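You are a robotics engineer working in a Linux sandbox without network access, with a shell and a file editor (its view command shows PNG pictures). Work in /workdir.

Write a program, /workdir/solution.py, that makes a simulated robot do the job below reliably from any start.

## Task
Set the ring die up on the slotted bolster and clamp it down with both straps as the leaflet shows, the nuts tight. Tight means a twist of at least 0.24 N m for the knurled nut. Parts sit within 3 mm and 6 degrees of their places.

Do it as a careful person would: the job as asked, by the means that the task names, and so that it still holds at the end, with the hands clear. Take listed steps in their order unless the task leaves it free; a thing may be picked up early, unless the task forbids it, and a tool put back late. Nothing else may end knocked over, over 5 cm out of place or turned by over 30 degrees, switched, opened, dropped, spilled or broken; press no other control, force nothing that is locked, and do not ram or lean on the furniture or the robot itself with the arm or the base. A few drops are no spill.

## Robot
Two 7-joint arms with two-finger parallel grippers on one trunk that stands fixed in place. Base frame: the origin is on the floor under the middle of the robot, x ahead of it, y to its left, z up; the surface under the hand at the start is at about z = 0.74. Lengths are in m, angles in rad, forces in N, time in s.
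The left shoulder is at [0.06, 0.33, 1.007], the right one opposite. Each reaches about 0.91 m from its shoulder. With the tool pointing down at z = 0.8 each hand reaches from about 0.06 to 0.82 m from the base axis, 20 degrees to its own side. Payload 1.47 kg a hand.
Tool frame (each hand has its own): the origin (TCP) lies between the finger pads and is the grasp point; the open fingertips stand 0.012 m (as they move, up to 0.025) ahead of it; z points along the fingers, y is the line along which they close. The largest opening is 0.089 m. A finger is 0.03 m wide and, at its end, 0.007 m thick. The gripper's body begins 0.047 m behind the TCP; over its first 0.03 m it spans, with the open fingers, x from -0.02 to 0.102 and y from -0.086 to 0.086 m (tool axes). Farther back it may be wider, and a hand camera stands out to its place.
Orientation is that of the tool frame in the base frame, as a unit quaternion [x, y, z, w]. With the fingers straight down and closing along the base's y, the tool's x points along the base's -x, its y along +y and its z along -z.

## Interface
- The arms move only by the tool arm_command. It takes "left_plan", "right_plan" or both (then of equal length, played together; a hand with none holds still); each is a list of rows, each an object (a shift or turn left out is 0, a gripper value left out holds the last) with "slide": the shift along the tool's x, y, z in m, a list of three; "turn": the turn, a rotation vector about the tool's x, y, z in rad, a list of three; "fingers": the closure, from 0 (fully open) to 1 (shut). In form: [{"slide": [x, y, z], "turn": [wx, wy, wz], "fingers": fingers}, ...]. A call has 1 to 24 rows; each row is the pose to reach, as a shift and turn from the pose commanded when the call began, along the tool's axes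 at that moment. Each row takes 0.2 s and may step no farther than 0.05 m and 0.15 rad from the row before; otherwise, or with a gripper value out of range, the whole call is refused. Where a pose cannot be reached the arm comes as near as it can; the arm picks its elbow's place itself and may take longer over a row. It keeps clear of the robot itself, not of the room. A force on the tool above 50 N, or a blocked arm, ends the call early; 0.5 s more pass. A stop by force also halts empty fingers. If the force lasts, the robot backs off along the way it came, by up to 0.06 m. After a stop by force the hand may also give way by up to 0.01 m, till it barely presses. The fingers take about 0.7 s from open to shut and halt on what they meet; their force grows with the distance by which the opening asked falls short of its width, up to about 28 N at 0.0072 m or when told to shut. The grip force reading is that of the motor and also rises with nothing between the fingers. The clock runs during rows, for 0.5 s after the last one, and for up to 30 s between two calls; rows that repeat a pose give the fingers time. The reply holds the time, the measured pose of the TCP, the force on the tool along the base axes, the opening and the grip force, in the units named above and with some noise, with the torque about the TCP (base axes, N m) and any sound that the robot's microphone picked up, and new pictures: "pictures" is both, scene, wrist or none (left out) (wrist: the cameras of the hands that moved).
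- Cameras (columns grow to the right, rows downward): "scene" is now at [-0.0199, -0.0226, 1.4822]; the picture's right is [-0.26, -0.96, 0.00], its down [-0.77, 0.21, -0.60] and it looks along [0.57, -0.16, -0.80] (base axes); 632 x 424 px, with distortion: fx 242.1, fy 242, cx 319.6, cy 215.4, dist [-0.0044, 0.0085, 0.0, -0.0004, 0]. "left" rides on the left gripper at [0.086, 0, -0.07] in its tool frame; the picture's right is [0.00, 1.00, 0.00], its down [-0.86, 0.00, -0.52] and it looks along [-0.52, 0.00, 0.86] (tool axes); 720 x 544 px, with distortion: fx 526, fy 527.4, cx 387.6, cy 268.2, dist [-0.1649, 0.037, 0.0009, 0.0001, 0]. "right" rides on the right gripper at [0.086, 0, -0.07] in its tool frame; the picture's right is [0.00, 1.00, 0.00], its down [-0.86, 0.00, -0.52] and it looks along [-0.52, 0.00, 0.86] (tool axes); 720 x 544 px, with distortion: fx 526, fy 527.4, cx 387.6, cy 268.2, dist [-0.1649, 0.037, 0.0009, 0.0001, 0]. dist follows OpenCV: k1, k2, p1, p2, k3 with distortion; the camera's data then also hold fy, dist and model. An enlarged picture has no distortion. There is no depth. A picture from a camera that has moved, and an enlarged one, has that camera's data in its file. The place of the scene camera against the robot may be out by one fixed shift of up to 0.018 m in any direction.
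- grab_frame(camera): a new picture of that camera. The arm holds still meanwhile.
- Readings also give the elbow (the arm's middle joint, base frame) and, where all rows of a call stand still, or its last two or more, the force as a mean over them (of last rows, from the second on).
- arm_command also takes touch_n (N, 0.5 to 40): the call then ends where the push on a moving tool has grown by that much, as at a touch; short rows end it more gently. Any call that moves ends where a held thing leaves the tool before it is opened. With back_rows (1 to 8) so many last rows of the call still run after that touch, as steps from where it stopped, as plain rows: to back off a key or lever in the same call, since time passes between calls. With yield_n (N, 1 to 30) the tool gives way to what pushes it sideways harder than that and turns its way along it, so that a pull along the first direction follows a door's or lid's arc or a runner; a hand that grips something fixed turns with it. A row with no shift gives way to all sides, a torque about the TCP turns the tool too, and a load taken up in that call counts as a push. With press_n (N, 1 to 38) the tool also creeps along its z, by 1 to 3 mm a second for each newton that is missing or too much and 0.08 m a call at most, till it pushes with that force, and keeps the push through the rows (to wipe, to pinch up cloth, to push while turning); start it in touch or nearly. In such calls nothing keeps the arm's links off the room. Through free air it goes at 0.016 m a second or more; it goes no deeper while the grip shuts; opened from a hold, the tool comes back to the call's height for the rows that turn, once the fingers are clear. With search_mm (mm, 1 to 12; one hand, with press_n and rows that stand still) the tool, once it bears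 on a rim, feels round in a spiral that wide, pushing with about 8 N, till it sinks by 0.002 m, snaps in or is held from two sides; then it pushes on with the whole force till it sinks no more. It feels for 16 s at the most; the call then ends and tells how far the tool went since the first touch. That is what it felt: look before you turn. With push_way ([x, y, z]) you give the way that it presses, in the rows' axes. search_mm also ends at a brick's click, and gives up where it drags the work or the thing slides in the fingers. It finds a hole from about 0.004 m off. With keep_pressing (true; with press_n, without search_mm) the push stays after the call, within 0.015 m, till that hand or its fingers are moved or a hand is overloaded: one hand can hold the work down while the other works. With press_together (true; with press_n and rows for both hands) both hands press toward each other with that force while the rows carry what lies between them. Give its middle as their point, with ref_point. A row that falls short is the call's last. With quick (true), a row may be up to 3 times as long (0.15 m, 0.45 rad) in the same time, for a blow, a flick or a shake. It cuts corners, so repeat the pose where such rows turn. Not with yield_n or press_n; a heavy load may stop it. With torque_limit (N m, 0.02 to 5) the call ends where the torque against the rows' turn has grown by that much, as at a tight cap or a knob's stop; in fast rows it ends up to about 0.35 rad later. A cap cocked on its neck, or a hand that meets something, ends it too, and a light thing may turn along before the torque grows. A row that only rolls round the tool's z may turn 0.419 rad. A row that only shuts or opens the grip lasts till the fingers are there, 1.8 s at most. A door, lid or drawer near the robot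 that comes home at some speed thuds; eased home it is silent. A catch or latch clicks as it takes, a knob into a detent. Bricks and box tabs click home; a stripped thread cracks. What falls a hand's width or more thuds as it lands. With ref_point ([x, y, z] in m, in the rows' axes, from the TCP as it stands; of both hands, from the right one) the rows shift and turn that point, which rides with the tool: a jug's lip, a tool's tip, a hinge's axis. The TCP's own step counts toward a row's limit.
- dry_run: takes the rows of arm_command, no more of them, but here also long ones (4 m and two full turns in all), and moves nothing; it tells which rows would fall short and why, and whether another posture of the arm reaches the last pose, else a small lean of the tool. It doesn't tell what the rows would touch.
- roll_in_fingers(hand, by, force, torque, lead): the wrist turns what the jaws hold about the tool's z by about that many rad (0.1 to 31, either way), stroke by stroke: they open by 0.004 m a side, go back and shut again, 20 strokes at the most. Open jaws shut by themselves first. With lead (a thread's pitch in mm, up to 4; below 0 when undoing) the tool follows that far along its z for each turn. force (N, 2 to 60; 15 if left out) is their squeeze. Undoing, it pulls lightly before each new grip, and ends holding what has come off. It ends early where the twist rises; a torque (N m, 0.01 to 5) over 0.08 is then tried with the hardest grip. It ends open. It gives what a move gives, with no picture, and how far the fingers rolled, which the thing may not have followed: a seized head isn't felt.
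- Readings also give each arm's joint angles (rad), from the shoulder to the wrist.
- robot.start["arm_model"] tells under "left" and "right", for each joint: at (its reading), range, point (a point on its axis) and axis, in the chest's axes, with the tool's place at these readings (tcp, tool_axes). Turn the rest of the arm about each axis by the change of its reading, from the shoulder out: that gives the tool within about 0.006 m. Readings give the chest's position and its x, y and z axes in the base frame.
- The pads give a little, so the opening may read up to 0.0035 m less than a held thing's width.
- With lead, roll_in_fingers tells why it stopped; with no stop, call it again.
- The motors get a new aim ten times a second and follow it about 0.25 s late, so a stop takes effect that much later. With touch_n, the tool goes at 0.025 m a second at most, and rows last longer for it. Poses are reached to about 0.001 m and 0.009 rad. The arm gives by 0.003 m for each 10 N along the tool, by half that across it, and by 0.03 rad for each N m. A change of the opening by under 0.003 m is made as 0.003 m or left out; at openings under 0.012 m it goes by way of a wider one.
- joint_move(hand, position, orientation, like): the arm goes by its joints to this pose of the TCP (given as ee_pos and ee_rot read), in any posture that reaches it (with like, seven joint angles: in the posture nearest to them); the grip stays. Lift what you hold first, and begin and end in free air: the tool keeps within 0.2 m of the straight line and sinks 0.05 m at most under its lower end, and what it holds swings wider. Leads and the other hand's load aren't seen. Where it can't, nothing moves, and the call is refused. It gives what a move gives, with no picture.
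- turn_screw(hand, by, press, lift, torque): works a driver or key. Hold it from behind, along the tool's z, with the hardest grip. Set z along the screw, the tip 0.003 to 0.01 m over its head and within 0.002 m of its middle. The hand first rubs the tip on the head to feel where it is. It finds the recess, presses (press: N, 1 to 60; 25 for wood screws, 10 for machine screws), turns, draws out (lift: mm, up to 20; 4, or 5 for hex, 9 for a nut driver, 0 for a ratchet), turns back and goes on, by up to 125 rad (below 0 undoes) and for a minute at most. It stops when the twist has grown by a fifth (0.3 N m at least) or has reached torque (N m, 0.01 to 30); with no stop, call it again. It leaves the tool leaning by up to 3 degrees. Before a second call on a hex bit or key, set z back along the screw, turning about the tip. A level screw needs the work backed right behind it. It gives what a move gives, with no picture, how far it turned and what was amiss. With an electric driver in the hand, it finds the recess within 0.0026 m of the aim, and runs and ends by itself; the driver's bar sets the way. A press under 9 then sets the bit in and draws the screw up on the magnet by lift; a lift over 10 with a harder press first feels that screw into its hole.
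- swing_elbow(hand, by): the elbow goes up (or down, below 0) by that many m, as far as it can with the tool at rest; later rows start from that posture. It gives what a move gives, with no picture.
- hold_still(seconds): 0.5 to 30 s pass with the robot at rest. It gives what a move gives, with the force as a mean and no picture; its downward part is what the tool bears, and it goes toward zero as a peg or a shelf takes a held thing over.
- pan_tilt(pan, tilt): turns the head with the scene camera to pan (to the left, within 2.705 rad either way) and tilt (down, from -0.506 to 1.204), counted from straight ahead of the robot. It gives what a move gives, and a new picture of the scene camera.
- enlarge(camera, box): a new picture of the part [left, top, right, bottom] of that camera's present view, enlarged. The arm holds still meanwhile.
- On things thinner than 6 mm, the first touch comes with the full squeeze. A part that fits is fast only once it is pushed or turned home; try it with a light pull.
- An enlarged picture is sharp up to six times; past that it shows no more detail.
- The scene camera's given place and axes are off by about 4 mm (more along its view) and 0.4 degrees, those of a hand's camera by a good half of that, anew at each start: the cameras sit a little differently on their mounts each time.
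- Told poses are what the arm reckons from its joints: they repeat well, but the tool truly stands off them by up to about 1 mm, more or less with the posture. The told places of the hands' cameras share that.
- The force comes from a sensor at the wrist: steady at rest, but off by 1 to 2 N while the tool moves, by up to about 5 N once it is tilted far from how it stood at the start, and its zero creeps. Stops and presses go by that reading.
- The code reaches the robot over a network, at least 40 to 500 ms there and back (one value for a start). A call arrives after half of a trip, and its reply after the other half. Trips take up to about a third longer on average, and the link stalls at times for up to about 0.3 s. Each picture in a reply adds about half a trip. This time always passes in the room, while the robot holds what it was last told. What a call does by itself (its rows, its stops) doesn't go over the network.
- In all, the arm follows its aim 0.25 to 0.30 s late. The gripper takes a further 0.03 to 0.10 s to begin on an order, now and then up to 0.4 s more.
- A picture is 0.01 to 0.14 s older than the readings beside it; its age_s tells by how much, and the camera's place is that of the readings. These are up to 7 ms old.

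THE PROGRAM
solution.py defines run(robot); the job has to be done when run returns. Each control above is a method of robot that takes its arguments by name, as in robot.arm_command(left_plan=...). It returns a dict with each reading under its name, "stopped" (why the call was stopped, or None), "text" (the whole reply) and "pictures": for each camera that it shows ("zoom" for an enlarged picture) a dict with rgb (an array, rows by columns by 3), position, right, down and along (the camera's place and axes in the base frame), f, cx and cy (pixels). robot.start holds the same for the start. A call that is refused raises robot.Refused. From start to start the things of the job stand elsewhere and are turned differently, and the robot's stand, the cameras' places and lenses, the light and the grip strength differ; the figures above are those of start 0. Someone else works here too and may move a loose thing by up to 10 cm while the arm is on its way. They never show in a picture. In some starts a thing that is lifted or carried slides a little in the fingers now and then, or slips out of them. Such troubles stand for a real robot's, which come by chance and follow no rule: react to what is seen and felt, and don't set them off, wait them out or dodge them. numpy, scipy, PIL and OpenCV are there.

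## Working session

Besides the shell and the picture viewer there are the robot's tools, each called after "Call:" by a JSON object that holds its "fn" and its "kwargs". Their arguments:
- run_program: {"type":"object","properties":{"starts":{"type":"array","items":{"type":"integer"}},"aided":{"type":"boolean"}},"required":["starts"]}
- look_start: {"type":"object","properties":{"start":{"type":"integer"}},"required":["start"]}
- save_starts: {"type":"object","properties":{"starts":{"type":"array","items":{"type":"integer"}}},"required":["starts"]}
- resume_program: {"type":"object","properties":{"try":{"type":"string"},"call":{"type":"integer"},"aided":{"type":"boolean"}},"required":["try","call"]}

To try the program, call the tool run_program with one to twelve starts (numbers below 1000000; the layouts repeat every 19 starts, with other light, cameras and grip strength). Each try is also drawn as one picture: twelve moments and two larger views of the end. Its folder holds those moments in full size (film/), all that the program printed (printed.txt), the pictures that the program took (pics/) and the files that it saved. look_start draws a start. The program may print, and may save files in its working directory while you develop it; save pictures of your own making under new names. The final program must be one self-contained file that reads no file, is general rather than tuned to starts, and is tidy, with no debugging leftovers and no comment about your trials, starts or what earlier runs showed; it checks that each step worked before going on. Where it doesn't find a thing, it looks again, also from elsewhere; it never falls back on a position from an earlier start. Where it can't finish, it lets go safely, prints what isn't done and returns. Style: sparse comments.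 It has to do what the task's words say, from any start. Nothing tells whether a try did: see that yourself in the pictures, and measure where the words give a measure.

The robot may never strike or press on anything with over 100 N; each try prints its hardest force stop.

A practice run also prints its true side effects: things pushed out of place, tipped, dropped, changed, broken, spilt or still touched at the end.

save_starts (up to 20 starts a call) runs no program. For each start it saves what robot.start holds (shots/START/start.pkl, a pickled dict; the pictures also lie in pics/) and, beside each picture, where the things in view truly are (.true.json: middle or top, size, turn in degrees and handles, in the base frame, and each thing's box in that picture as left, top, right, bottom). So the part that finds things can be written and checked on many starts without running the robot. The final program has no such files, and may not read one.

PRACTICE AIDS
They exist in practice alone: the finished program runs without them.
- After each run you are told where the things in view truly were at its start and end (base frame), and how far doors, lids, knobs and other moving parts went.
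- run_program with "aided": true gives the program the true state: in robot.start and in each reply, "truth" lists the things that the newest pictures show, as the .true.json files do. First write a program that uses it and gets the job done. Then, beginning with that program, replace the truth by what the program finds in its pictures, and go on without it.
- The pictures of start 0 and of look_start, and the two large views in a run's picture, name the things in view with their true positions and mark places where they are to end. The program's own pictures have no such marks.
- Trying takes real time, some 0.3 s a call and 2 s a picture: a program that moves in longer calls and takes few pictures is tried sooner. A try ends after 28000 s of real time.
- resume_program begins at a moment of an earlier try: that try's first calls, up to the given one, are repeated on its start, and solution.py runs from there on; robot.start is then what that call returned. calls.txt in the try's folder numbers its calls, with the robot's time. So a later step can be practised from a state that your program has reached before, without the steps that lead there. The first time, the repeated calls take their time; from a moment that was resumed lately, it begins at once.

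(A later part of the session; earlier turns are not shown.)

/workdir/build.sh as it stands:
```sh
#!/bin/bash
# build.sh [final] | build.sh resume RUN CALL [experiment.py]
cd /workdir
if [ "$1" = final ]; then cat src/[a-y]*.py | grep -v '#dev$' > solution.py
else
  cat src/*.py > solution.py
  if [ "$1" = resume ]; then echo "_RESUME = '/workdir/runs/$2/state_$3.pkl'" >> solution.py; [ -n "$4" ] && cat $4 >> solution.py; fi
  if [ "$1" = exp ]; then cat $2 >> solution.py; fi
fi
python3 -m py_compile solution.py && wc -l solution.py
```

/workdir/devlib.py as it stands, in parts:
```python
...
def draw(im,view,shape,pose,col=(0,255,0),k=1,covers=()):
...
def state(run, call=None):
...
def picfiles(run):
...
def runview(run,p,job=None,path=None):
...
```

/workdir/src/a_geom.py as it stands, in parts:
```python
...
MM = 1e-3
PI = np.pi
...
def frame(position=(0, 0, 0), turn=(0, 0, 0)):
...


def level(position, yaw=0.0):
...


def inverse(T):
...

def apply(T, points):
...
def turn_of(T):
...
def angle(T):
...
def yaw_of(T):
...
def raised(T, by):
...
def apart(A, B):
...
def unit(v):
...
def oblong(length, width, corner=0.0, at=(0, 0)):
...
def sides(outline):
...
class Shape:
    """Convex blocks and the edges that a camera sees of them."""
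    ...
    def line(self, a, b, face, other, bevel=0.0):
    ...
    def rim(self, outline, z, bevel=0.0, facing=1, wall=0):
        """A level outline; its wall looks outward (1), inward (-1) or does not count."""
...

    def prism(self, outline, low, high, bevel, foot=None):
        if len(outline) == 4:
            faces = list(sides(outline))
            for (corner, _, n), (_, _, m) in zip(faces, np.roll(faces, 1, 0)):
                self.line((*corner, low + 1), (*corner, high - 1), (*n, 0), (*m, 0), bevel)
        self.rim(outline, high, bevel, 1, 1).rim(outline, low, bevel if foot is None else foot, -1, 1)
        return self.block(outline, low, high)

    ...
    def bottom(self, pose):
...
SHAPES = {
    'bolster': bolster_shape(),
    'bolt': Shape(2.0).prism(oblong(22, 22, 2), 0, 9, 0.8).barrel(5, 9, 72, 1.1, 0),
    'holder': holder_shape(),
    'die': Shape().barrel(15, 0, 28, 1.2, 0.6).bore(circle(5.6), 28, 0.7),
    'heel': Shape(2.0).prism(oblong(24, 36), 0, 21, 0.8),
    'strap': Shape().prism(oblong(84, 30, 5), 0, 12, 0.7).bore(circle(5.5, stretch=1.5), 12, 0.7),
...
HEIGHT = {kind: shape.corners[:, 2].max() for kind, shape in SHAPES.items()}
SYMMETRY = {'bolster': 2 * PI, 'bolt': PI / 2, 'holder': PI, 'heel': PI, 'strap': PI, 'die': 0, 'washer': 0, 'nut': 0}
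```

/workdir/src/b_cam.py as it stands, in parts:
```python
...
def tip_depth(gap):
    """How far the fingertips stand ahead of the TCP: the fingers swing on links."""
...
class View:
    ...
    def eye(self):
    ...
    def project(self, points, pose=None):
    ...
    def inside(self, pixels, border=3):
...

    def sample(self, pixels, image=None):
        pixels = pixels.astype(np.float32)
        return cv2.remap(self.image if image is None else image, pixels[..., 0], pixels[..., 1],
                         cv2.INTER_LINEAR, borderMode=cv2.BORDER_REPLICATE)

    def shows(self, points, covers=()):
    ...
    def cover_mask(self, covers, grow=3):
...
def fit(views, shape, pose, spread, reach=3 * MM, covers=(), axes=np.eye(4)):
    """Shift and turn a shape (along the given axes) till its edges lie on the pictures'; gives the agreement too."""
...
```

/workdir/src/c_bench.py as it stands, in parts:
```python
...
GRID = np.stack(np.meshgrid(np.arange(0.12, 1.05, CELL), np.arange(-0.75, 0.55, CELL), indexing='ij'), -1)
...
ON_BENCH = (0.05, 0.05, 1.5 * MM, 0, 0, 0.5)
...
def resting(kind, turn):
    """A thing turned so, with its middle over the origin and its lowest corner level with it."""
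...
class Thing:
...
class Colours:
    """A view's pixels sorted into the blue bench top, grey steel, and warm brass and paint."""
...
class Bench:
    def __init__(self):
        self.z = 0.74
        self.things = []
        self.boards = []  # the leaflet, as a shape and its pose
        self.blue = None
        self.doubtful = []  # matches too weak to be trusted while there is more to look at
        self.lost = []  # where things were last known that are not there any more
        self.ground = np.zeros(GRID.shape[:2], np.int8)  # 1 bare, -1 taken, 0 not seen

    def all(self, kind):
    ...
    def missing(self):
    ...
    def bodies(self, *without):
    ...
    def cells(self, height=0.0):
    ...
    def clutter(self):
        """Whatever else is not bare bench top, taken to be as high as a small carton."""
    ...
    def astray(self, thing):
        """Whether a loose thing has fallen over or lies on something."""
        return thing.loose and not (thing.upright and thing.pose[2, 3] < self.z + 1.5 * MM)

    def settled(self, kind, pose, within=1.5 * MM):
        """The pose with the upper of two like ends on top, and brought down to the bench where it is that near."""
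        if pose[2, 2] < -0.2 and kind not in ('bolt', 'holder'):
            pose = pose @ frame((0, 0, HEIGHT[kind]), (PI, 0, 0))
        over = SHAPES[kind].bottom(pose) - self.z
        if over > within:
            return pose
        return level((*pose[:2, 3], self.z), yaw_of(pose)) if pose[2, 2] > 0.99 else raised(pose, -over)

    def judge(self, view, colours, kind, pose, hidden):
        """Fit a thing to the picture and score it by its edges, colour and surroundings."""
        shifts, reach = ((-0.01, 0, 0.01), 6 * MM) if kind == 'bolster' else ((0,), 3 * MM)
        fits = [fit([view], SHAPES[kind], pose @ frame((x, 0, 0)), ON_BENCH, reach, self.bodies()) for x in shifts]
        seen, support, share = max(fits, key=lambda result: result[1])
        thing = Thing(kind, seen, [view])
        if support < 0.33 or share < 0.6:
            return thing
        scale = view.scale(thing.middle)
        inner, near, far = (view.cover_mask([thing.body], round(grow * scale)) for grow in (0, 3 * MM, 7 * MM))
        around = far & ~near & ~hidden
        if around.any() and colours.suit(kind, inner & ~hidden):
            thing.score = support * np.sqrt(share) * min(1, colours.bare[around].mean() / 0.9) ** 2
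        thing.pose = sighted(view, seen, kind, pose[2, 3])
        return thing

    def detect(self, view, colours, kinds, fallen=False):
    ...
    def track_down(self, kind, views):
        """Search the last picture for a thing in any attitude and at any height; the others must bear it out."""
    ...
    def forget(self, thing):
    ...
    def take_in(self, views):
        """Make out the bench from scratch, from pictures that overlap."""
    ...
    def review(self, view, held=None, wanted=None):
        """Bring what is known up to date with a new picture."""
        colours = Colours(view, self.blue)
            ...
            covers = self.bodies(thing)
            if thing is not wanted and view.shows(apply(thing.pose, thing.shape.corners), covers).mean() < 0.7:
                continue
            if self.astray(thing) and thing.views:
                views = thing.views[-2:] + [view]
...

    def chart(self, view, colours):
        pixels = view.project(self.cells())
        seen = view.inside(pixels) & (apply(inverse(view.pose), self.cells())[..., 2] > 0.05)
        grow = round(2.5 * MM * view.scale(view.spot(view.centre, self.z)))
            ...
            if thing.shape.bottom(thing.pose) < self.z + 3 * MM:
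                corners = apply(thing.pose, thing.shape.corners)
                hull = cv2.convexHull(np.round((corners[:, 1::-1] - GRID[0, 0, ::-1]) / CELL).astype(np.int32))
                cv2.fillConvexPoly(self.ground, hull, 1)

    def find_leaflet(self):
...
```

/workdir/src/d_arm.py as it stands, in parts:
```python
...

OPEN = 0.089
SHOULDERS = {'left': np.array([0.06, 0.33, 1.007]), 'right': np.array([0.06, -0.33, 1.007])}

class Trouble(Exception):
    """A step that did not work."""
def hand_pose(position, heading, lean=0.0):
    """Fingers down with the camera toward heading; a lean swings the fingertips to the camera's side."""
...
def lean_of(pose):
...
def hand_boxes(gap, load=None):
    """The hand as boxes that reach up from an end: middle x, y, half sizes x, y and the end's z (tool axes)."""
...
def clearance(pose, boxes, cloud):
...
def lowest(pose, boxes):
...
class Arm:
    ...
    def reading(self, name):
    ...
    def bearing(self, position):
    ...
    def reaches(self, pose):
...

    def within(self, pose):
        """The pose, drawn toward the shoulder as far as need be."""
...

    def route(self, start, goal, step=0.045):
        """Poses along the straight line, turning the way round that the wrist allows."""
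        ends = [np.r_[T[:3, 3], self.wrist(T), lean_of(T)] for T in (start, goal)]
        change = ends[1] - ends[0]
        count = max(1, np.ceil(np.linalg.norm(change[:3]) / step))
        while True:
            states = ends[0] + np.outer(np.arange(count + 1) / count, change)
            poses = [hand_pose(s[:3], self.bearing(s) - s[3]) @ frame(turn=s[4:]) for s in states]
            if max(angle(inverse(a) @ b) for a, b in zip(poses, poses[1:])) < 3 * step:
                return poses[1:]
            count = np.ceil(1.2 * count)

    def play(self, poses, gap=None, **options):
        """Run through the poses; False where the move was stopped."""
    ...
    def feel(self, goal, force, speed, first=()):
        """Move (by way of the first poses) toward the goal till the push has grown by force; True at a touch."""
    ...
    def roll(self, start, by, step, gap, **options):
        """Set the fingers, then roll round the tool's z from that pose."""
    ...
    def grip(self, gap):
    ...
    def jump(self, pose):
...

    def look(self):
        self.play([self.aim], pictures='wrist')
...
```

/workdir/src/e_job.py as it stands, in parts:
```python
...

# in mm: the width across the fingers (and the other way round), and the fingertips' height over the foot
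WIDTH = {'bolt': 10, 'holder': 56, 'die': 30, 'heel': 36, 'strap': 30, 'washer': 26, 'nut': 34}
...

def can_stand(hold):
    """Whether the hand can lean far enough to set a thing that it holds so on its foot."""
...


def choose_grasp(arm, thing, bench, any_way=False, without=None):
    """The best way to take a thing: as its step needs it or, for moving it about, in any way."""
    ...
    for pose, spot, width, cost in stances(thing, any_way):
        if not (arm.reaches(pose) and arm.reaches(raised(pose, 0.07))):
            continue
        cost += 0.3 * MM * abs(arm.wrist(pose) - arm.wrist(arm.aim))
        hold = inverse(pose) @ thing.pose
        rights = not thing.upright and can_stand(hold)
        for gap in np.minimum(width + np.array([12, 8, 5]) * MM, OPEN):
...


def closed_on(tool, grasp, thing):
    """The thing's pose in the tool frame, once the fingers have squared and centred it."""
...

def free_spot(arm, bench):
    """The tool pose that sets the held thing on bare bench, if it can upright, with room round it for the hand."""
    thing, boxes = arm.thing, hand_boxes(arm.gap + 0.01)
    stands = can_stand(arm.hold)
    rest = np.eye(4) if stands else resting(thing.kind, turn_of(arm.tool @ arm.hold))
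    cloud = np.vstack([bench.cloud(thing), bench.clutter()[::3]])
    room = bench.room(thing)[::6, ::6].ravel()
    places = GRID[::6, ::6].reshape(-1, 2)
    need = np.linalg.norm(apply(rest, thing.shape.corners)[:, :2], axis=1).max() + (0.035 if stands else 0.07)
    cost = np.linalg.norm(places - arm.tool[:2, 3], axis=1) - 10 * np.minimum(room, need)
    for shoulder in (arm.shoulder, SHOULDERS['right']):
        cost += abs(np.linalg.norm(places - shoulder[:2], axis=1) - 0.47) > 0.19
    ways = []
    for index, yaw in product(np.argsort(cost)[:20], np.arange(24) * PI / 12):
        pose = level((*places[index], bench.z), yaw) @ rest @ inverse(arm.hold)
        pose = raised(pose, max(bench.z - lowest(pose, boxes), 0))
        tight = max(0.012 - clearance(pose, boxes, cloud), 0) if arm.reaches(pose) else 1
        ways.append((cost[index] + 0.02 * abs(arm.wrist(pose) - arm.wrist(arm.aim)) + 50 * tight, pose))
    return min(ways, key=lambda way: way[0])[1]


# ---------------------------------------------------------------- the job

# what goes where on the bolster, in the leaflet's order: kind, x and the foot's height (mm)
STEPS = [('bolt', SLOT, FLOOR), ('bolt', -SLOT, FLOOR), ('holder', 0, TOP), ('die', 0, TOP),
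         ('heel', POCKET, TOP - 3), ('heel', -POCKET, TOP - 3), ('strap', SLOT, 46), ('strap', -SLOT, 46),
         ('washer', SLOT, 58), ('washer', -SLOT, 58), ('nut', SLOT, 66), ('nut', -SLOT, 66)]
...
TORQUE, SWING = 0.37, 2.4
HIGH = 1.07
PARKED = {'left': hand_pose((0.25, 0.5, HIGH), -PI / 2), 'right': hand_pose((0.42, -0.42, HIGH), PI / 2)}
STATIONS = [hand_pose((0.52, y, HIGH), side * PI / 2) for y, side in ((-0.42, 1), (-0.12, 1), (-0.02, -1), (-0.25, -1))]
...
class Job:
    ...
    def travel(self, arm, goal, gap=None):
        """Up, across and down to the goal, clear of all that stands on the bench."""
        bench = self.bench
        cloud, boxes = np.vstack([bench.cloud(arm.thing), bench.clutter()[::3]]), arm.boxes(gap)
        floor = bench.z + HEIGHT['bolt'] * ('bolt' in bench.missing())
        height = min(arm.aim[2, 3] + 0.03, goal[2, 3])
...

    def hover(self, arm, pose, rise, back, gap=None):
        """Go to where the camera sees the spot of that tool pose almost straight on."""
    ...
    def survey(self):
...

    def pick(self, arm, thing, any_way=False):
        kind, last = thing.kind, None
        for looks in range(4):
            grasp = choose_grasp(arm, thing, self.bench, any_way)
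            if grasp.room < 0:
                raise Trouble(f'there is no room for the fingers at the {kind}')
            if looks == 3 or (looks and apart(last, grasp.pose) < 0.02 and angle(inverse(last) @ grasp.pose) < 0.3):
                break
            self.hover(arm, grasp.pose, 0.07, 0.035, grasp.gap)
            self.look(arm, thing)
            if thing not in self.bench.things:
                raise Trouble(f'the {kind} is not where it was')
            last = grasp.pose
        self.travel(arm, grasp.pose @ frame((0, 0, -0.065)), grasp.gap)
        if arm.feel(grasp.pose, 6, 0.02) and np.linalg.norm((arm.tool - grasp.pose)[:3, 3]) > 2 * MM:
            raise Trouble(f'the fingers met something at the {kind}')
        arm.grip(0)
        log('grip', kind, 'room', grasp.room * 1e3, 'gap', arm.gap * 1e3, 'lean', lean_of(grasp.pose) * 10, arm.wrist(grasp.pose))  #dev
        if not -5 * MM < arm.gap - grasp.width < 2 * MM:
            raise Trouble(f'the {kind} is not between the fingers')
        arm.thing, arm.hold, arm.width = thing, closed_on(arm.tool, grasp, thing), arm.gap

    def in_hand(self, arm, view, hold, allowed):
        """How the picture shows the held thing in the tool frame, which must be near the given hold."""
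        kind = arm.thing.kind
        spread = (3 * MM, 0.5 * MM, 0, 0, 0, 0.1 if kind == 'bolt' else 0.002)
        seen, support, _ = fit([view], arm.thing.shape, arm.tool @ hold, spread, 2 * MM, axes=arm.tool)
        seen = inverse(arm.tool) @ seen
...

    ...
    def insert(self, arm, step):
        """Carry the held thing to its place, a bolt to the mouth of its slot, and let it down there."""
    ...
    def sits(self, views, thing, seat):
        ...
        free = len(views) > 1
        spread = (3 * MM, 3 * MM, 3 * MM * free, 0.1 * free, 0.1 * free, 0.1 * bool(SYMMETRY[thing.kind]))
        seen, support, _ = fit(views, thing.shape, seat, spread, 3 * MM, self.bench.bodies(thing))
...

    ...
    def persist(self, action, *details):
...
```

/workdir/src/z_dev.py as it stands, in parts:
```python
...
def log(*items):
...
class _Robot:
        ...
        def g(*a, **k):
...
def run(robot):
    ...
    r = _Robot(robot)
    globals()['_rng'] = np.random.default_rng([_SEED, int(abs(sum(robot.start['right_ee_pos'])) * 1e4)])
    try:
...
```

View /workdir/dbg/a.png

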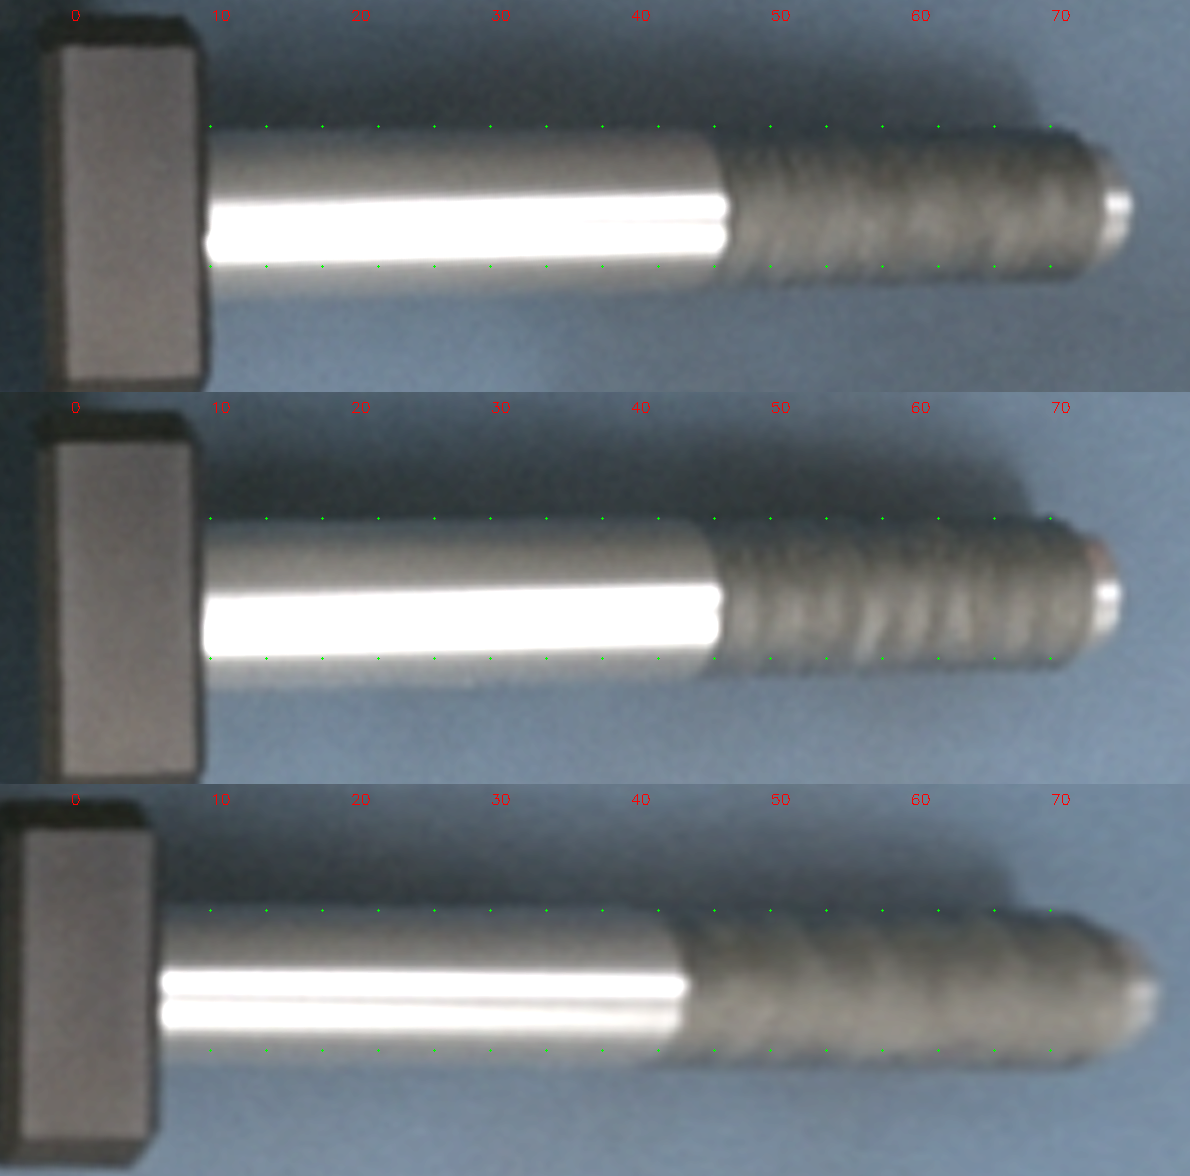

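```bash
cd /workdir; cp -r src src_v2a; python3 - <<'E'
import re
def sub(path, old, new, count=1):
    s=open(path).read()
    assert s.count(old)>=1, (path, old)
    open(path,'w').write(s.replace(old,new,count))

# shapes
sub('src/a_geom.py','''    def prism(self, outline, low, high, bevel, foot=None):
        if len(outline) == 4:
            faces = list(sides(outline))
            for (corner, _, n), (_, _, m) in zip(faces, np.roll(faces, 1, 0)):
                self.line((*corner, low + 1), (*corner, high - 1), (*n, 0), (*m, 0), bevel)
        self.rim(''','''    def box(self, outline, height, bevel):
        """A prism whose upright edges count too."""
        faces = list(sides(outline))
        for (corner, _, n), (_, _, m) in zip(faces, np.roll(faces, 1, 0)):
            self.line((*corner, 1), (*corner, height - 1), (*n, 0), (*m, 0), bevel * (len(faces) == 4))
        return self.prism(outline, 0, height, bevel)

    def prism(self, outline, low, high, bevel, foot=None):
        self.rim(''')
sub('src/a_geom.py',"Shape(2.0).prism(oblong(22, 22, 2), 0, 9, 0.8)","Shape(2.0).box(oblong(22, 22, 2), 9, 0.8)")
sub('src/a_geom.py',"Shape(2.0).prism(oblong(24, 36), 0, 21, 0.8)","Shape(2.0).box(oblong(24, 36), 21, 0.8)")

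# grazing views
sub('src/b_cam.py','''    def sample(self''','''    def overlooks(self, points):
        """Whether it sees the points steeply enough to tell where they lie."""
        return unit(self.eye - points)[..., 2] > 0.45

    def sample(self''')
sub('src/c_bench.py',"        if support < 0.33 or share < 0.6:","        if support < 0.33 or share < 0.6 or not view.overlooks(thing.middle):")
sub('src/c_bench.py','''            if thing is not wanted and view.shows(apply(thing.pose, thing.shape.corners), covers).mean() < 0.7:
                continue
''','''            corners = apply(thing.pose, thing.shape.corners)
            if thing is not wanted and (view.shows(corners, covers) & view.overlooks(corners)).mean() < 0.7:
                continue
''')
sub('src/c_bench.py',"        seen = view.inside(pixels) & (apply(inverse(view.pose), self.cells())[..., 2] > 0.05)",
 "        seen = view.inside(pixels) & view.overlooks(self.cells()) & ((self.cells() - view.eye) @ view.pose[:3, 2] > 0.05)")
sub('src/c_bench.py',"thing.pose[2, 3] < self.z + 1.5 * MM)","thing.pose[2, 3] < self.z + 4 * MM)")
sub('src/c_bench.py',"within=1.5 * MM):","within=4 * MM):")
sub('src/c_bench.py',"        self.ground = np.zeros","        self.awkward = []  # hand poses in which a grasp has failed\n        self.ground = np.zeros")

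# route and posture
sub('src/d_arm.py','''        ends = [np.r_[T[:3, 3], self.wrist(T), lean_of(T)] for T in (start, goal)]
        change = ends[1] - ends[0]
        count = max(1, np.ceil(np.linalg.norm(change[:3]) / step))
        while True:
            states = ends[0] + np.outer(np.arange(count + 1) / count, change)
            poses = [hand_pose(s[:3], self.bearing(s) - s[3]) @ frame(turn=s[4:]) for s in states]
            if max(angle(inverse(a) @ b) for a, b in zip(poses, poses[1:])) < 3 * step:
                return poses[1:]
            count = np.ceil(1.2 * count)
''','''        states = np.array([np.r_[T[:3, 3], self.wrist(T), lean_of(T)] for T in (start, start, goal, goal)])
        if abs(states[0, 3] - states[3, 3]) > 0.15:  # turned while it leans far, the wrist may flip over
            states[1:3, 5] = states[1:3, 5].clip(None, 0.4)
        return [pose for a, b in zip(states, states[1:]) if (a != b).any() for pose in self.leg(a, b, step)]

    def leg(self, start, goal, step):
        count = max(1, np.ceil(np.linalg.norm((goal - start)[:3]) / step))
        while True:
            states = np.linspace(start, goal, int(count) + 1)
            poses = [hand_pose(s[:3], self.bearing(s) - s[3]) @ frame(turn=s[4:]) for s in states]
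            if max(angle(inverse(a) @ b) for a, b in zip(poses, poses[1:])) < 3 * step:
                return poses[1:]
            count = np.ceil(1.2 * count)
''')
sub('src/d_arm.py','''    def look(self):''','''    def unwind(self):
        """Where the wrist has flipped over, and so is near its stop, take the usual posture again high up."""
        if self.reading('joint angles')[5] < 0 and np.linalg.norm(lean_of(self.tool)) < 0.45:
            high = self.within(hand_pose((*self.tool[:2, 3], HIGH), yaw_of(self.tool)))
            wrist = self.wrist(high)
            self.play(self.route(self.aim, high @ frame(turn=(0.4 * np.sin(wrist), 0.4 * np.cos(wrist), 0))))
            self.jump(high)

    def look(self):''')
sub('src/d_arm.py',"OPEN = 0.089\n","OPEN, HIGH = 0.089, 1.07\n")
sub('src/e_job.py',"HIGH = 1.07\n","")
sub('src/e_job.py','''        bench = self.bench
        cloud, boxes = np.vstack([bench.cloud(arm.thing)''','''        bench = self.bench
        arm.unwind()
        cloud, boxes = np.vstack([bench.cloud(arm.thing)''')

s=open('src/e_job.py').read()
a=s.index("# in mm: the width across"); b=s.index("def can_stand")
s=s[:a]+'''# in mm: the fingertips' height over a thing's foot
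TIPS = {'bolt': 45, 'holder': 4, 'die': 20, 'heel': 7, 'strap': 2.5, 'washer': 1.7, 'nut': 4}
SMALL_LEANS = [(0, 0, 0), (0, 0.2, 0), (0, -0.2, 0), (0, 0.35, 0), (0, -0.35, 0), (0.12, 0, 0), (-0.12, 0, 0)]
RIGHTING_LEANS = [(0, -0.56, 0), (0, 1.0, 0), (0, 1.1, 0)]

Grasp = namedtuple('Grasp', 'merit room pose spot width gap')


def pinches(thing, any_way):
    """Where the fingers can close on a thing: frames in it whose y runs across, each with the corners so spanned."""
    kind, blocks, oblong_kind = thing.kind, thing.shape.blocks, SYMMETRY[thing.kind] == PI
    period = (PI / 2 if oblong_kind else PI / 12) if any_way else SYMMETRY[kind] or PI / 12
    first = 0 if thing.upright or oblong_kind else np.arctan2(thing.pose[2, 1], thing.pose[2, 0])
    height = TIPS[kind] * MM if thing.upright or kind == 'bolt' else HEIGHT[kind] / 2
    found = [(level((0, 0, height), first + turn), blocks[-1][0]) for turn in np.arange(0, 6.2, period)]
    if not thing.upright:
        middle = level((0, 0, HEIGHT[kind] / 2), first)
        found += [(middle @ frame(turn=(turn, 0, 0)), thing.shape.corners) for turn in (PI / 2, -PI / 2)]
        if kind == 'bolt':
            found += [(level((0, 0, 4.5 * MM), turn), blocks[0][0]) for turn in np.arange(4) * PI / 2]
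    return found


def stances(thing, any_way):
    """Hand poses that close on a thing: each with the spot it closes on, the width there and what speaks against it."""
    sinks, leans = (0,), SMALL_LEANS if any_way else SMALL_LEANS[:1]
    if not thing.upright:
        sinks, leans = (6 * MM, 2 * MM), SMALL_LEANS[:5] + RIGHTING_LEANS
    floor = thing.shape.bottom(thing.pose)
    for spot, corners in pinches(thing, any_way):
        size, spot = np.ptp(apply(inverse(spot), corners), axis=0), thing.pose @ spot
        width, along = size[1], 0 if abs(spot[2, 0]) < abs(spot[2, 2]) else 2
        if abs(spot[2, 1]) > 0.25:
            continue
        shares = (0, 0.25, -0.25) if any_way and (size[along] > 0.05 or not thing.upright) else (0,)
        for offset, sink, lean in product(size[along] * np.array(shares), sinks, leans):
            tips = hand_pose(spot[:3, 3] + offset * spot[:3, along], np.arctan2(-spot[0, 1], spot[1, 1]))
            tips = tips @ frame((0.007 * np.sign(lean[1]) * thing.upright, 0, 0), lean) @ frame((0, 0, sink))
            dip = 0.0155 * abs(np.sin(lean[1])) + (width / 2 + 0.012) * abs(lean[0])
            pose = raised(tips, max(floor + 1.7 * MM + dip - tips[2, 3], 0)) @ frame((0, 0, -tip_depth(width)))
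            cost = 0.04 * abs(offset) + 6 * MM * (abs(lean[1]) + 4 * abs(lean[0])) + 0.02 * abs(spot[2, 1])
            yield pose, spot, width, cost - 0.3 * sink


def alike(A, B):
    return apart(A, B) < 0.02 and angle(inverse(A) @ B) < 0.3


'''+s[b:]
open('src/e_job.py','w').write(s)
sub('src/e_job.py','''        cost += 0.3 * MM * abs(arm.wrist(pose) - arm.wrist(arm.aim))
''','''        cost += 0.3 * MM * abs(arm.wrist(pose) - arm.wrist(arm.aim))
        cost += 3 * MM * sum(alike(pose, other) for other in bench.awkward)
''')
s=open('src/e_job.py').read()
a=s.index("def free_spot"); b=s.index("# ---------------------------------------------------------------- the job")
s=s[:a]+'''def free_spot(arm, bench):
    """The tool pose that sets the held thing on bare bench: upright, or else so that the next grasp can right it."""
    thing, boxes = arm.thing, hand_boxes(arm.gap + 0.01)
    stands = can_stand(arm.hold)
    rest = np.eye(4) if stands else resting(thing.kind, turn_of(arm.tool @ arm.hold))
    hand = rest @ inverse(arm.hold)
    hands = [raised(hand, max(-lowest(hand, boxes), 0))]
    if not stands:
        hands += [pose for pose, *_ in stances(Thing(thing.kind, rest), True) if can_stand(inverse(pose) @ rest)][:1]
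    cloud = np.vstack([bench.cloud(thing), bench.clutter()[::3]])
    room = bench.room(thing)[::6, ::6].ravel()
    places = GRID[::6, ::6].reshape(-1, 2)
    need = np.linalg.norm(apply(rest, thing.shape.corners)[:, :2], axis=1).max() + (0.035 if stands else 0.05)
    cost = np.linalg.norm(places - arm.tool[:2, 3], axis=1) - 10 * np.minimum(room, need)
    for shoulder in (arm.shoulder, SHOULDERS['right']):
        cost += abs(np.linalg.norm(places - shoulder[:2], axis=1) - 0.47) > 0.19
    ways = []
    for index, yaw in product(np.argsort(cost)[:60:2], np.arange(24) * PI / 12):
        poses = [level((*places[index], bench.z), yaw) @ hand for hand in hands]
        tight = [max(0.012 - clearance(pose, boxes, cloud), 0) if arm.works_at(pose) else 1 for pose in poses]
        turn = abs(arm.wrist(poses[0]) - arm.wrist(arm.aim))
        ways.append((cost[index] + 0.02 * turn + 50 * tight[0] + 20 * sum(tight[1:]), poses[0]))
    return min(ways, key=lambda way: way[0])[1]


'''+s[b:]
open('src/e_job.py','w').write(s)
sub('src/e_job.py',"        if not (arm.reaches(pose) and arm.reaches(raised(pose, 0.07))):\n","        if not arm.works_at(pose):\n")
sub('src/d_arm.py','''    def within(self''','''    def works_at(self, pose):
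        return self.reaches(pose) and self.reaches(raised(pose, 0.07))

    def within(self''')
s=open('src/e_job.py').read()
a=s.index("    def pick(self"); b=s.index("    def in_hand")
s=s[:a]+'''    def pick(self, arm, thing, any_way=False):
        kind, bench, last = thing.kind, self.bench, None
        for looks in range(4):
            grasp = choose_grasp(arm, thing, bench, any_way)
            if grasp.room < 0:
                raise Trouble(f'there is no room for the fingers at the {kind}')
            if looks == 3 or (looks and alike(last, grasp.pose)):
                break
            last = grasp.pose
            bench.awkward.append(last)
            self.hover(arm, last, 0.07, 0.035, grasp.gap)
            bench.awkward.pop()
            self.look(arm, thing)
            if thing not in bench.things:
                raise Trouble(f'the {kind} is not where it was')
        bench.awkward.append(grasp.pose)
        self.travel(arm, grasp.pose @ frame((0, 0, -0.065)), grasp.gap)
        if arm.feel(grasp.pose, 6, 0.02) and np.linalg.norm((arm.tool - grasp.pose)[:3, 3]) > 2 * MM:
            raise Trouble(f'the fingers met something at the {kind}')
        arm.grip(0)
        log('grip', kind, 'room', grasp.room * 1e3, 'gap', arm.gap * 1e3, 'lean', lean_of(grasp.pose) * 10, arm.wrist(grasp.pose))  #dev
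        if not -5 * MM < arm.gap - grasp.width < 2.5 * MM:
            raise Trouble(f'the {kind} is not between the fingers')
        bench.awkward.pop()
        arm.thing, arm.hold, arm.width = thing, closed_on(arm.tool, grasp, thing), arm.gap

'''+s[b:]
open('src/e_job.py','w').write(s)
E
cat > /tmp/t6.py <<'E'
import sys; sys.path.insert(0,'/workdir')
from devlib import *
import time
job=state('023_start17',67); b=job.bench; b.awkward=[]
bolt=min([t for t in b.all('bolt') if t.loose],key=lambda t:t.pose[0,3]); b.forget(bolt)
vs=[runview('023_start17',p,job) for p in range(20,30)]
for k in range(2,11):
    t=time.time(); b.track_down('bolt',vs[:k]); print(k,time.time()-t,b.missing())
    if not b.missing(): break
th=b.all('bolt')[-1]; print(th.middle,th.pose[:3,:3],th.score)
arm=job.right; t=time.time(); g=choose_grasp(arm,th,b,True); print(time.time()-t,g.merit,g.room,g.width,lean_of(g.pose),arm.wrist(g.pose),g.pose[:3,3])
arm.thing,arm.hold,arm.tool=th,closed_on(g.pose,g,th),g.pose; arm.gap=g.width
print(np.abs(arm.hold-inverse(g.pose)@th.pose).max(),can_stand(arm.hold))
t=time.time(); p=free_spot(arm,b); print(time.time()-t,p[:3,3],lean_of(p),arm.wrist(p))
# outward lean check
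for w in (0,1,-2):
    high=hand_pose((0.5,-0.33,1),-w); wr=arm.wrist(high)
    print(wr,(high@frame(turn=(0.4*np.sin(wr),0.4*np.cos(wr),0)))[:3,2])
E
export OMP_NUM_THREADS=1 OPENBLAS_NUM_THREADS=1; python3 /tmp/t6.py
```

```text
2 9.637855529785156 []
[ 0.41545468 -0.17362378  0.7620442 ] [[ 0.1782341   0.74999269  0.63698004]
 [-0.21003412  0.6614236  -0.72000312]
 [-0.96131071 -0.00545843  0.27541229]] 0.5630072449749088
0.7106277942657471 0.010131491318962245 0.002606952238731211 0.022 [-0.  -0.2 -0. ] 1.3233253159551488 [ 0.39931496 -0.15538932  0.77257401]
0.0053496027959217055 True
0.30998826026916504 [ 0.46809997 -0.36590003  0.76657788] [ 0.00000001  1.0917735  -0.00000001] -0.8731410141347333
0.0 [ 0.38941834 -0.         -0.92106099]
1.0 [ 0.38941834 -0.         -0.92106099]
-2.0 [ 0.38941834  0.         -0.92106099]
```

```bash
cd /workdir; python3 - <<'E'
s=open('src/e_job.py').read()
a=s.index("    def pick(self"); b=s.index("    def in_hand")
s=s[:a]+'''    def pick(self, arm, thing, any_way=False):
        """Look at a thing from close by till the best grasp stays the same, and take it so."""
        tried = []
        try:
            while (grasp := choose_grasp(arm, thing, self.bench, any_way)).room >= 0:
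                tried.append(grasp.pose)
                if len(tried) > 3 or (len(tried) > 1 and alike(*tried[-2:])):
                    return self.seize(arm, thing, grasp)
                self.hover(arm, grasp.pose, 0.07, 0.035, grasp.gap)
                self.look(arm, thing)
                if thing not in self.bench.things:
                    tried.clear()
                    raise Trouble(f'the {thing.kind} is not where it was')
            raise Trouble(f'there is no room for the fingers at the {thing.kind}')
        except Trouble:
            self.bench.awkward += tried[-1:]
            raise

    def seize(self, arm, thing, grasp):
        self.travel(arm, grasp.pose @ frame((0, 0, -0.065)), grasp.gap)
        if arm.feel(grasp.pose, 6, 0.02) and np.linalg.norm((arm.tool - grasp.pose)[:3, 3]) > 2 * MM:
            raise Trouble(f'the fingers met something at the {thing.kind}')
        arm.grip(0)
        log('grip', thing.kind, 'room', grasp.room * 1e3, 'gap', arm.gap * 1e3, 'lean', lean_of(grasp.pose) * 10, arm.wrist(grasp.pose))  #dev
        if not -5 * MM < arm.gap - grasp.width < 2.5 * MM:
            raise Trouble(f'the {thing.kind} is not between the fingers')
        arm.thing, arm.hold, arm.width = thing, closed_on(arm.tool, grasp, thing), arm.gap

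'''+s[b:]
open('src/e_job.py','w').write(s)
E
grep -h "grip nut" runs/02[03]_start*/log.txt | awk '{print $8}' | sort | uniq -c; for s in 1 6 16; do tail -8 runs/023_start$s/log.txt | cut -c1-100; done
cat > /tmp/t7.py <<'E'
import sys; sys.path.insert(0,'/workdir')
from devlib import *
for run in ('023_start1','023_start6','023_start16'):
    job=state(run); b=job.bench
    n=len(picfiles(run)); vs=[runview(run,p,job) for p in (n-2,n-1,n)]
    nut=[t for t in b.all('nut') if t.loose][0]; nut.pose=job.seat(STEPS[-1]); nut.seated=True; job.done[STEPS[-1]]=nut
    for step,th in job.done.items():
        if th.kind in ('die','strap','nut','holder','heel'):
            seat=job.seat(step); o=''
            for tilt in (0.1,0.01):
                seen,sup,share=fit(vs,th.shape,seat,(3*MM,3*MM,3*MM,tilt,tilt,0.1*bool(SYMMETRY[th.kind])),3*MM,b.bodies(th)); off=inverse(seat)@seen
                o+=f'{np.round(off[:3,3]*1e3,1)} {np.degrees(angle(off)):.1f} {sup:.2f} {share:.1f} | '
            print(run,th.kind,o)
E
export OMP_NUM_THREADS=1 OPENBLAS_NUM_THREADS=1; python3 /tmp/t7.py
```

```text
      1 32.80
      1 32.90
      2 33.20
      1 33.30
      2 33.60
      1 33.70
      1 34.00
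444 p103  sits nut [-0.1  0.6  0. ] [0. 0. 0.] 0.85
451 p106  sits die [-1.7  1.2 -0.8] [ 1.6  1.7 -0. ] 0.72
451 p106  sits strap [-1.3  0.5 -0.9] [2.4 0.7 0. ] 0.76
451 p106  sits strap [-0.4  0.2 -0.5] [ 2.4 -0.1  0.3] 0.86
451 p106  sits nut [ 0.  -0.4 -0.8] [-1.  -0.8  0. ] 0.80
451 p106  sits nut [-0.3  0.2 -0.5] [-0.5  0.4 -0. ] 0.81
451 p106 DONE
455 p106 real time 1686.72 cpu 45.39
368 p82  sits nut [0.  0.5 0. ] [0. 0. 0.] 0.85
375 p85  sits die [ 1.9  2.1 -0.3] [ 3.3 -4.4  0. ] 0.72
375 p85  sits strap [-0.4 -0.2 -0.1] [ 1.6 -0.8  0. ] 0.79
375 p85  sits strap [-0.2  0.1 -0. ] [ 1.9 -0.4  0.5] 0.82
375 p85  sits nut [ 0.1 -0.9 -0.2] [-0. -1. -0.] 0.78
375 p85  sits nut [ 0.1  0.  -0.1] [-1.   0.3 -0. ] 0.80
375 p85 DONE BUT SHIFTED
377 p85 real time 1359.18 cpu 32.70
710 p166  sits nut [-0.4  0.2  0. ] [0. 0. 0.] 0.86
717 p169  sits die [-1.3 -0.9 -0.8] [-2.2  1.9  0. ] 0.71
717 p169  sits strap [-0.6  0.6  0.3] [2.7 0.2 0. ] 0.79
717 p169  sits strap [ 0.4  0.6 -0. ] [ 2.2 -0.3  0.4] 0.88
717 p169  sits nut [-0.6  0.  -0.5] [ 0.2  0.6 -0. ] 0.80
717 p169  sits nut [-0.2 -0.  -0.3] [-0.   0.1 -0. ] 0.83
717 p169 DONE
721 p169 real time 2095.39 cpu 60.80
023_start1 holder [-0.9  0.5 -0.5] 0.4 0.87 1.6 | [-0.9  0.5 -0.5] 0.3 0.87 1.6 | 
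023_start1 die [-2.2  1.4 -0.8] 2.4 0.72 2.1 | [-1.6  0.8 -0.9] 0.1 0.71 2.1 | 
023_start1 heel [ 0.8 -0.3 -2. ] 3.4 0.64 1.1 | [ 0.2 -0.3 -1.8] 2.7 0.65 1.1 | 
023_start1 heel [-0.5  1.6 -1.8] 2.9 0.57 1.2 | [-0.9  1.2 -1.5] 1.2 0.58 1.1 | 
023_start1 strap [-1.9  0.8 -0.9] 2.5 0.76 1.6 | [-1.9  0.5 -1. ] 0.8 0.76 1.6 | 
023_start1 strap [-0.9  0.4 -0.5] 2.4 0.86 1.7 | [-0.9  0.3 -0.5] 1.3 0.81 1.6 | 
023_start1 nut [-0.5 -0.1 -0.8] 1.3 0.80 3.0 | [-0.6  0.  -0.8] 0.6 0.80 3.0 | 
023_start1 nut [-0.8  0.4 -0.5] 0.6 0.81 3.0 | [-0.8  0.5 -0.5] 0.4 0.81 3.0 | 
023_start6 holder [0.5 0.5 0.1] 0.6 0.90 1.7 | [0.5 0.5 0.1] 0.5 0.90 1.7 | 
023_start6 die [ 2.   1.8 -0.3] 5.5 0.72 2.1 | [ 0.7  0.7 -0.4] 1.0 0.63 2.1 | 
023_start6 heel [-0.8  0.7  2. ] 3.7 0.69 1.3 | [-0.1 -0.1  2.7] 1.7 0.68 1.2 | 
023_start6 heel [-0.  -0.3 -2.4] 1.3 0.66 1.2 | [-0.3 -0.5 -2.4] 0.5 0.60 1.2 | 
023_start6 strap [-0.3 -0.5 -0.1] 1.8 0.79 1.8 | [-0.3 -0.6 -0.1] 1.2 0.79 1.8 | 
023_start6 strap [-0.  -0.2 -0. ] 2.0 0.82 2.0 | [-0.1 -0.3  0.1] 1.2 0.81 2.0 | 
023_start6 nut [ 0.2 -1.2 -0.2] 0.9 0.78 3.0 | [ 0.2 -1.2 -0.2] 0.6 0.78 3.0 | 
023_start6 nut [ 0.3 -0.2 -0.1] 1.1 0.80 3.0 | [ 0.3 -0.1 -0.1] 0.7 0.80 3.0 | 
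023_start16 holder [ 0.2  0.5 -0.1] 0.6 0.86 1.5 | [ 0.2  0.5 -0.1] 0.5 0.86 1.5 | 
023_start16 die [ 0.5  1.7 -0.3] 3.8 0.68 2.1 | [-0.3  0.4 -0.6] 0.4 0.68 2.1 | 
023_start16 heel [-0.1  0.7 -0.6] 3.5 0.80 1.0 | [-0.3 -0.3  0.4] 0.4 0.76 1.0 | 
023_start16 heel [-1.2  1.1 -1.7] 1.1 0.77 1.2 | [-1.4  0.9 -1.6] 0.5 0.76 1.2 | 
023_start16 strap [-0.3  1.1  0.3] 2.7 0.80 1.7 | [-0.3  0.7  0.2] 1.0 0.78 1.7 | 
023_start16 strap [ 0.7  1.2 -0. ] 2.2 0.88 1.7 | [ 0.7  0.9 -0.1] 1.0 0.87 1.7 | 
023_start16 nut [-0.5  0.4 -0.4] 1.1 0.79 3.0 | [-0.2  0.4 -0.5] 0.3 0.80 3.0 | 
023_start16 nut [ 0.2  0.5 -0.3] 0.1 0.83 3.0 | [ 0.2  0.5 -0.3] 0.1 0.83 3.0 | 
```

```bash
cd /workdir; python3 - <<'E'
def sub(path, old, new, count=1):
    s=open(path).read()
    assert s.count(old)>=1, (path, old)
    open(path,'w').write(s.replace(old,new,count))
sub('src/e_job.py',"3 * MM * free, 0.1 * free, 0.1 * free,","3 * MM * free, 0.02 * free, 0.02 * free,")
E
cat > /tmp/reg.py <<'E'
import sys; sys.path.insert(0,'/workdir')
from devlib import *
from multiprocessing import Pool
class R: start={'stopped':None,'right_ee_pos':[.5,0,1],'right_ee_rot':[0,1,0,0],'right_finger_gap':.089,'left_ee_pos':[.5,0,1],'left_ee_rot':[0,1,0,0],'left_finger_gap':.089}
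def one(s):
    views,parts,truth=survey(s)
    b=Bench(); b.take_in(views[:4] if len(sys.argv)<2 else views)
    err=[min([apart(t.pose,p) for k,p in parts if k==t.kind] or [9]) for t in b.things]
    arm=Arm(R,'right')
    rooms=[(t.kind,round(choose_grasp(arm,t,b).room*1e3,1),round(choose_grasp(arm,t,b,True).room*1e3,1)) for t in b.things if t.loose]
    return s,len(views),b.missing(),round(max(err)*1e3,1),[round(t.score,2) for t in b.all('bolt')],len(b.boards),[r for r in rooms if r[1]<=2]
with Pool(6) as p:
    for r in p.imap(one,range(19)): print(re.sub(r'np.float64\(([^)]*)\)',r'\1',str(r)))
E
export OMP_NUM_THREADS=1 OPENBLAS_NUM_THREADS=1; nproc; time python3 /tmp/reg.py all
```

```text
1
(0, 9, [], 3.8, [0.8, 0.78], 1, [('heel', -1.2, 2.5), ('bolt', -1000.0, 6.0)])
(1, 9, [], 4.6, [0.79, 0.74], 1, [])
(2, 7, [], 5.3, [0.76, 0.63], 1, [('strap', -1000.0, 6.0), ('bolt', -1000.0, -1000.0)])
(3, 7, [], 4.4, [0.72, 0.7], 1, [])
(4, 7, [], 2.0, [0.76, 0.71], 1, [])
(5, 7, ['bolt'], 3.2, [0.64], 1, [('nut', -1000.0, 6.0)])
(6, 7, [], 4.0, [0.82, 0.75], 1, [('heel', -1000.0, -1000.0)])
(7, 7, ['heel'], 2.5, [0.72, 0.71], 1, [])
(8, 7, [], 3.2, [0.74, 0.66], 1, [])
(9, 7, [], 7.6, [0.75, 0.57], 1, [('heel', -1000.0, -1000.0), ('nut', -1000.0, 6.0), ('die', -1000.0, 6.0)])
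(10, 7, [], 3.2, [0.79, 0.71], 1, [('strap', -1000.0, -0.6), ('bolt', -1000.0, -1000.0)])
(11, 7, [], 2.6, [0.73, 0.71], 1, [('nut', -1000.0, -1000.0)])
(12, 7, [], 4.5, [0.82, 0.74], 1, [('washer', -1000.0, 6.0)])
(13, 7, [], 2.8, [0.69, 0.68], 1, [('heel', -4.7, 6.0)])
(14, 7, [], 3.1, [0.7, 0.69], 1, [('strap', -1000.0, 6.0), ('heel', -1000.0, 6.0)])
(15, 7, ['heel'], 4.0, [0.78, 0.72], 1, [])
(16, 7, [], 3.2, [0.8, 0.69], 1, [])
(17, 7, [], 7.2, [0.81, 0.78], 1, [])
(18, 7, [], 3.1, [0.7, 0.54], 1, [('strap', -1000.0, 2.5), ('holder', -1.3, 6.0), ('bolt', -1000.0, 6.0)])
real	2m48.373s
user	5m25.932s
sys	0m2.073s
```

```bash
cd /workdir; cat > /tmp/reg2.py <<'E'
import sys; sys.path.insert(0,'/workdir')
from devlib import *
for s in (5,7,15):
    views,parts,truth=survey(s)
    b=Bench(); b.take_in(views)
    for k,p in parts:
        if not any(t.kind==k and apart(t.pose,p)<0.01 for t in b.things):
            c=p[:3,3]+(0,0,0.02)
            print(s,k,p[:2,3],[(v.project(c).round().tolist(),round(float(unit(v.eye-c)[2]),2)) for v in views if v.shows(c[None])[0]])
E
export OMP_NUM_THREADS=1 OPENBLAS_NUM_THREADS=1; python3 /tmp/reg2.py
```

```text
5 bolt [ 0.444 -0.319] [([303.0, 319.0], 0.79)]
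7 heel [0.243 0.022] []
15 heel [ 0.281 -0.401] [([68.0, 85.0], 0.84)]
```

```bash
cd /workdir; cat > /tmp/reg3.py <<'E'
import sys; sys.path.insert(0,'/workdir')
from devlib import *
for s,kind in ((5,'bolt'),(15,'heel')):
    views,parts,truth=survey(s)
    b=Bench(); b.take_in(views)
    for k,p in parts:
        if k==kind and not any(t.kind==k and apart(t.pose,p)<0.01 for t in b.things):
            c=p[:3,3]+(0,0,0.02)
            for v in views:
                if v.shows(c[None])[0]:
                    col=Colours(v,b.blue); hidden=v.cover_mask([v.fingers]+b.bodies(),4)
                    th=b.judge(v,col,k,p,hidden); print(s,th.score,fit([v],SHAPES[k],p,ON_BENCH,3*MM,b.bodies())[1:],[(round(t.score,2),apart(t.pose,p).round(3)) for t in b.detect(v,col,[k])])
                    cv2.imwrite(f'dbg/m{s}.png',draw(v.rgb.copy(),v,SHAPES[k],th.pose)[...,::-1])
cv2.imwrite('dbg/a.png',np.hstack([cv2.imread('dbg/m5.png'),cv2.imread('dbg/m15.png')]))
E
export OMP_NUM_THREADS=1 OPENBLAS_NUM_THREADS=1; python3 /tmp/reg3.py
```

```text
5 0.6013752742272435 (np.float64(0.6013752739265558), 1.000000001) [(np.float64(0.6), np.float64(0.001)), (0.0, np.float64(0.007)), (0.0, np.float64(0.121)), (0.0, np.float64(0.14))]
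15 0.44530210639473733 (np.float64(0.6634819388999516), 1.000000001) [(np.float64(0.44), np.float64(0.004)), (0.0, np.float64(0.008))]
```

View /workdir/dbg/a.png

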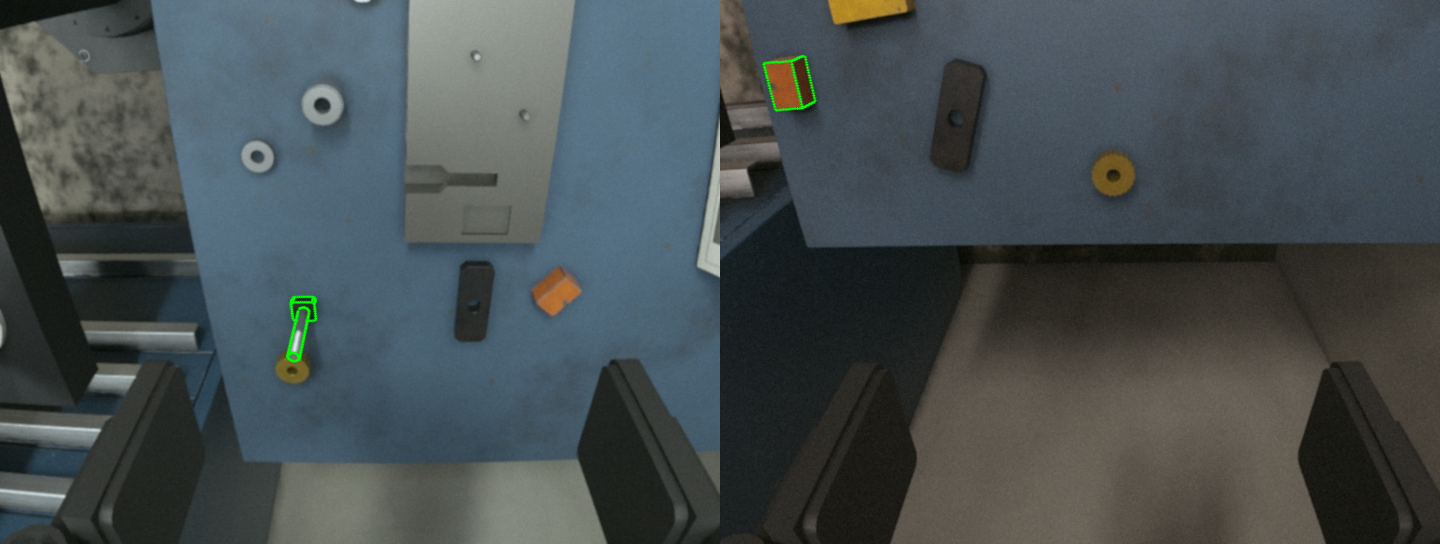

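```bash
cd /workdir; cat > /tmp/exp1.py <<'E'
def _experiment(job, tag):
    job.bench.awkward = []
    arm = job.right
    arm.unwind()
    print(arm.reading('joint angles'), arm.tool[:3, 3].round(3))
    job.persist(job.set_up, STEPS[1])
    print(len(job.done))
E
./build.sh resume 023_start0 60 /tmp/exp1.py
```

```text
1668 solution.py
```

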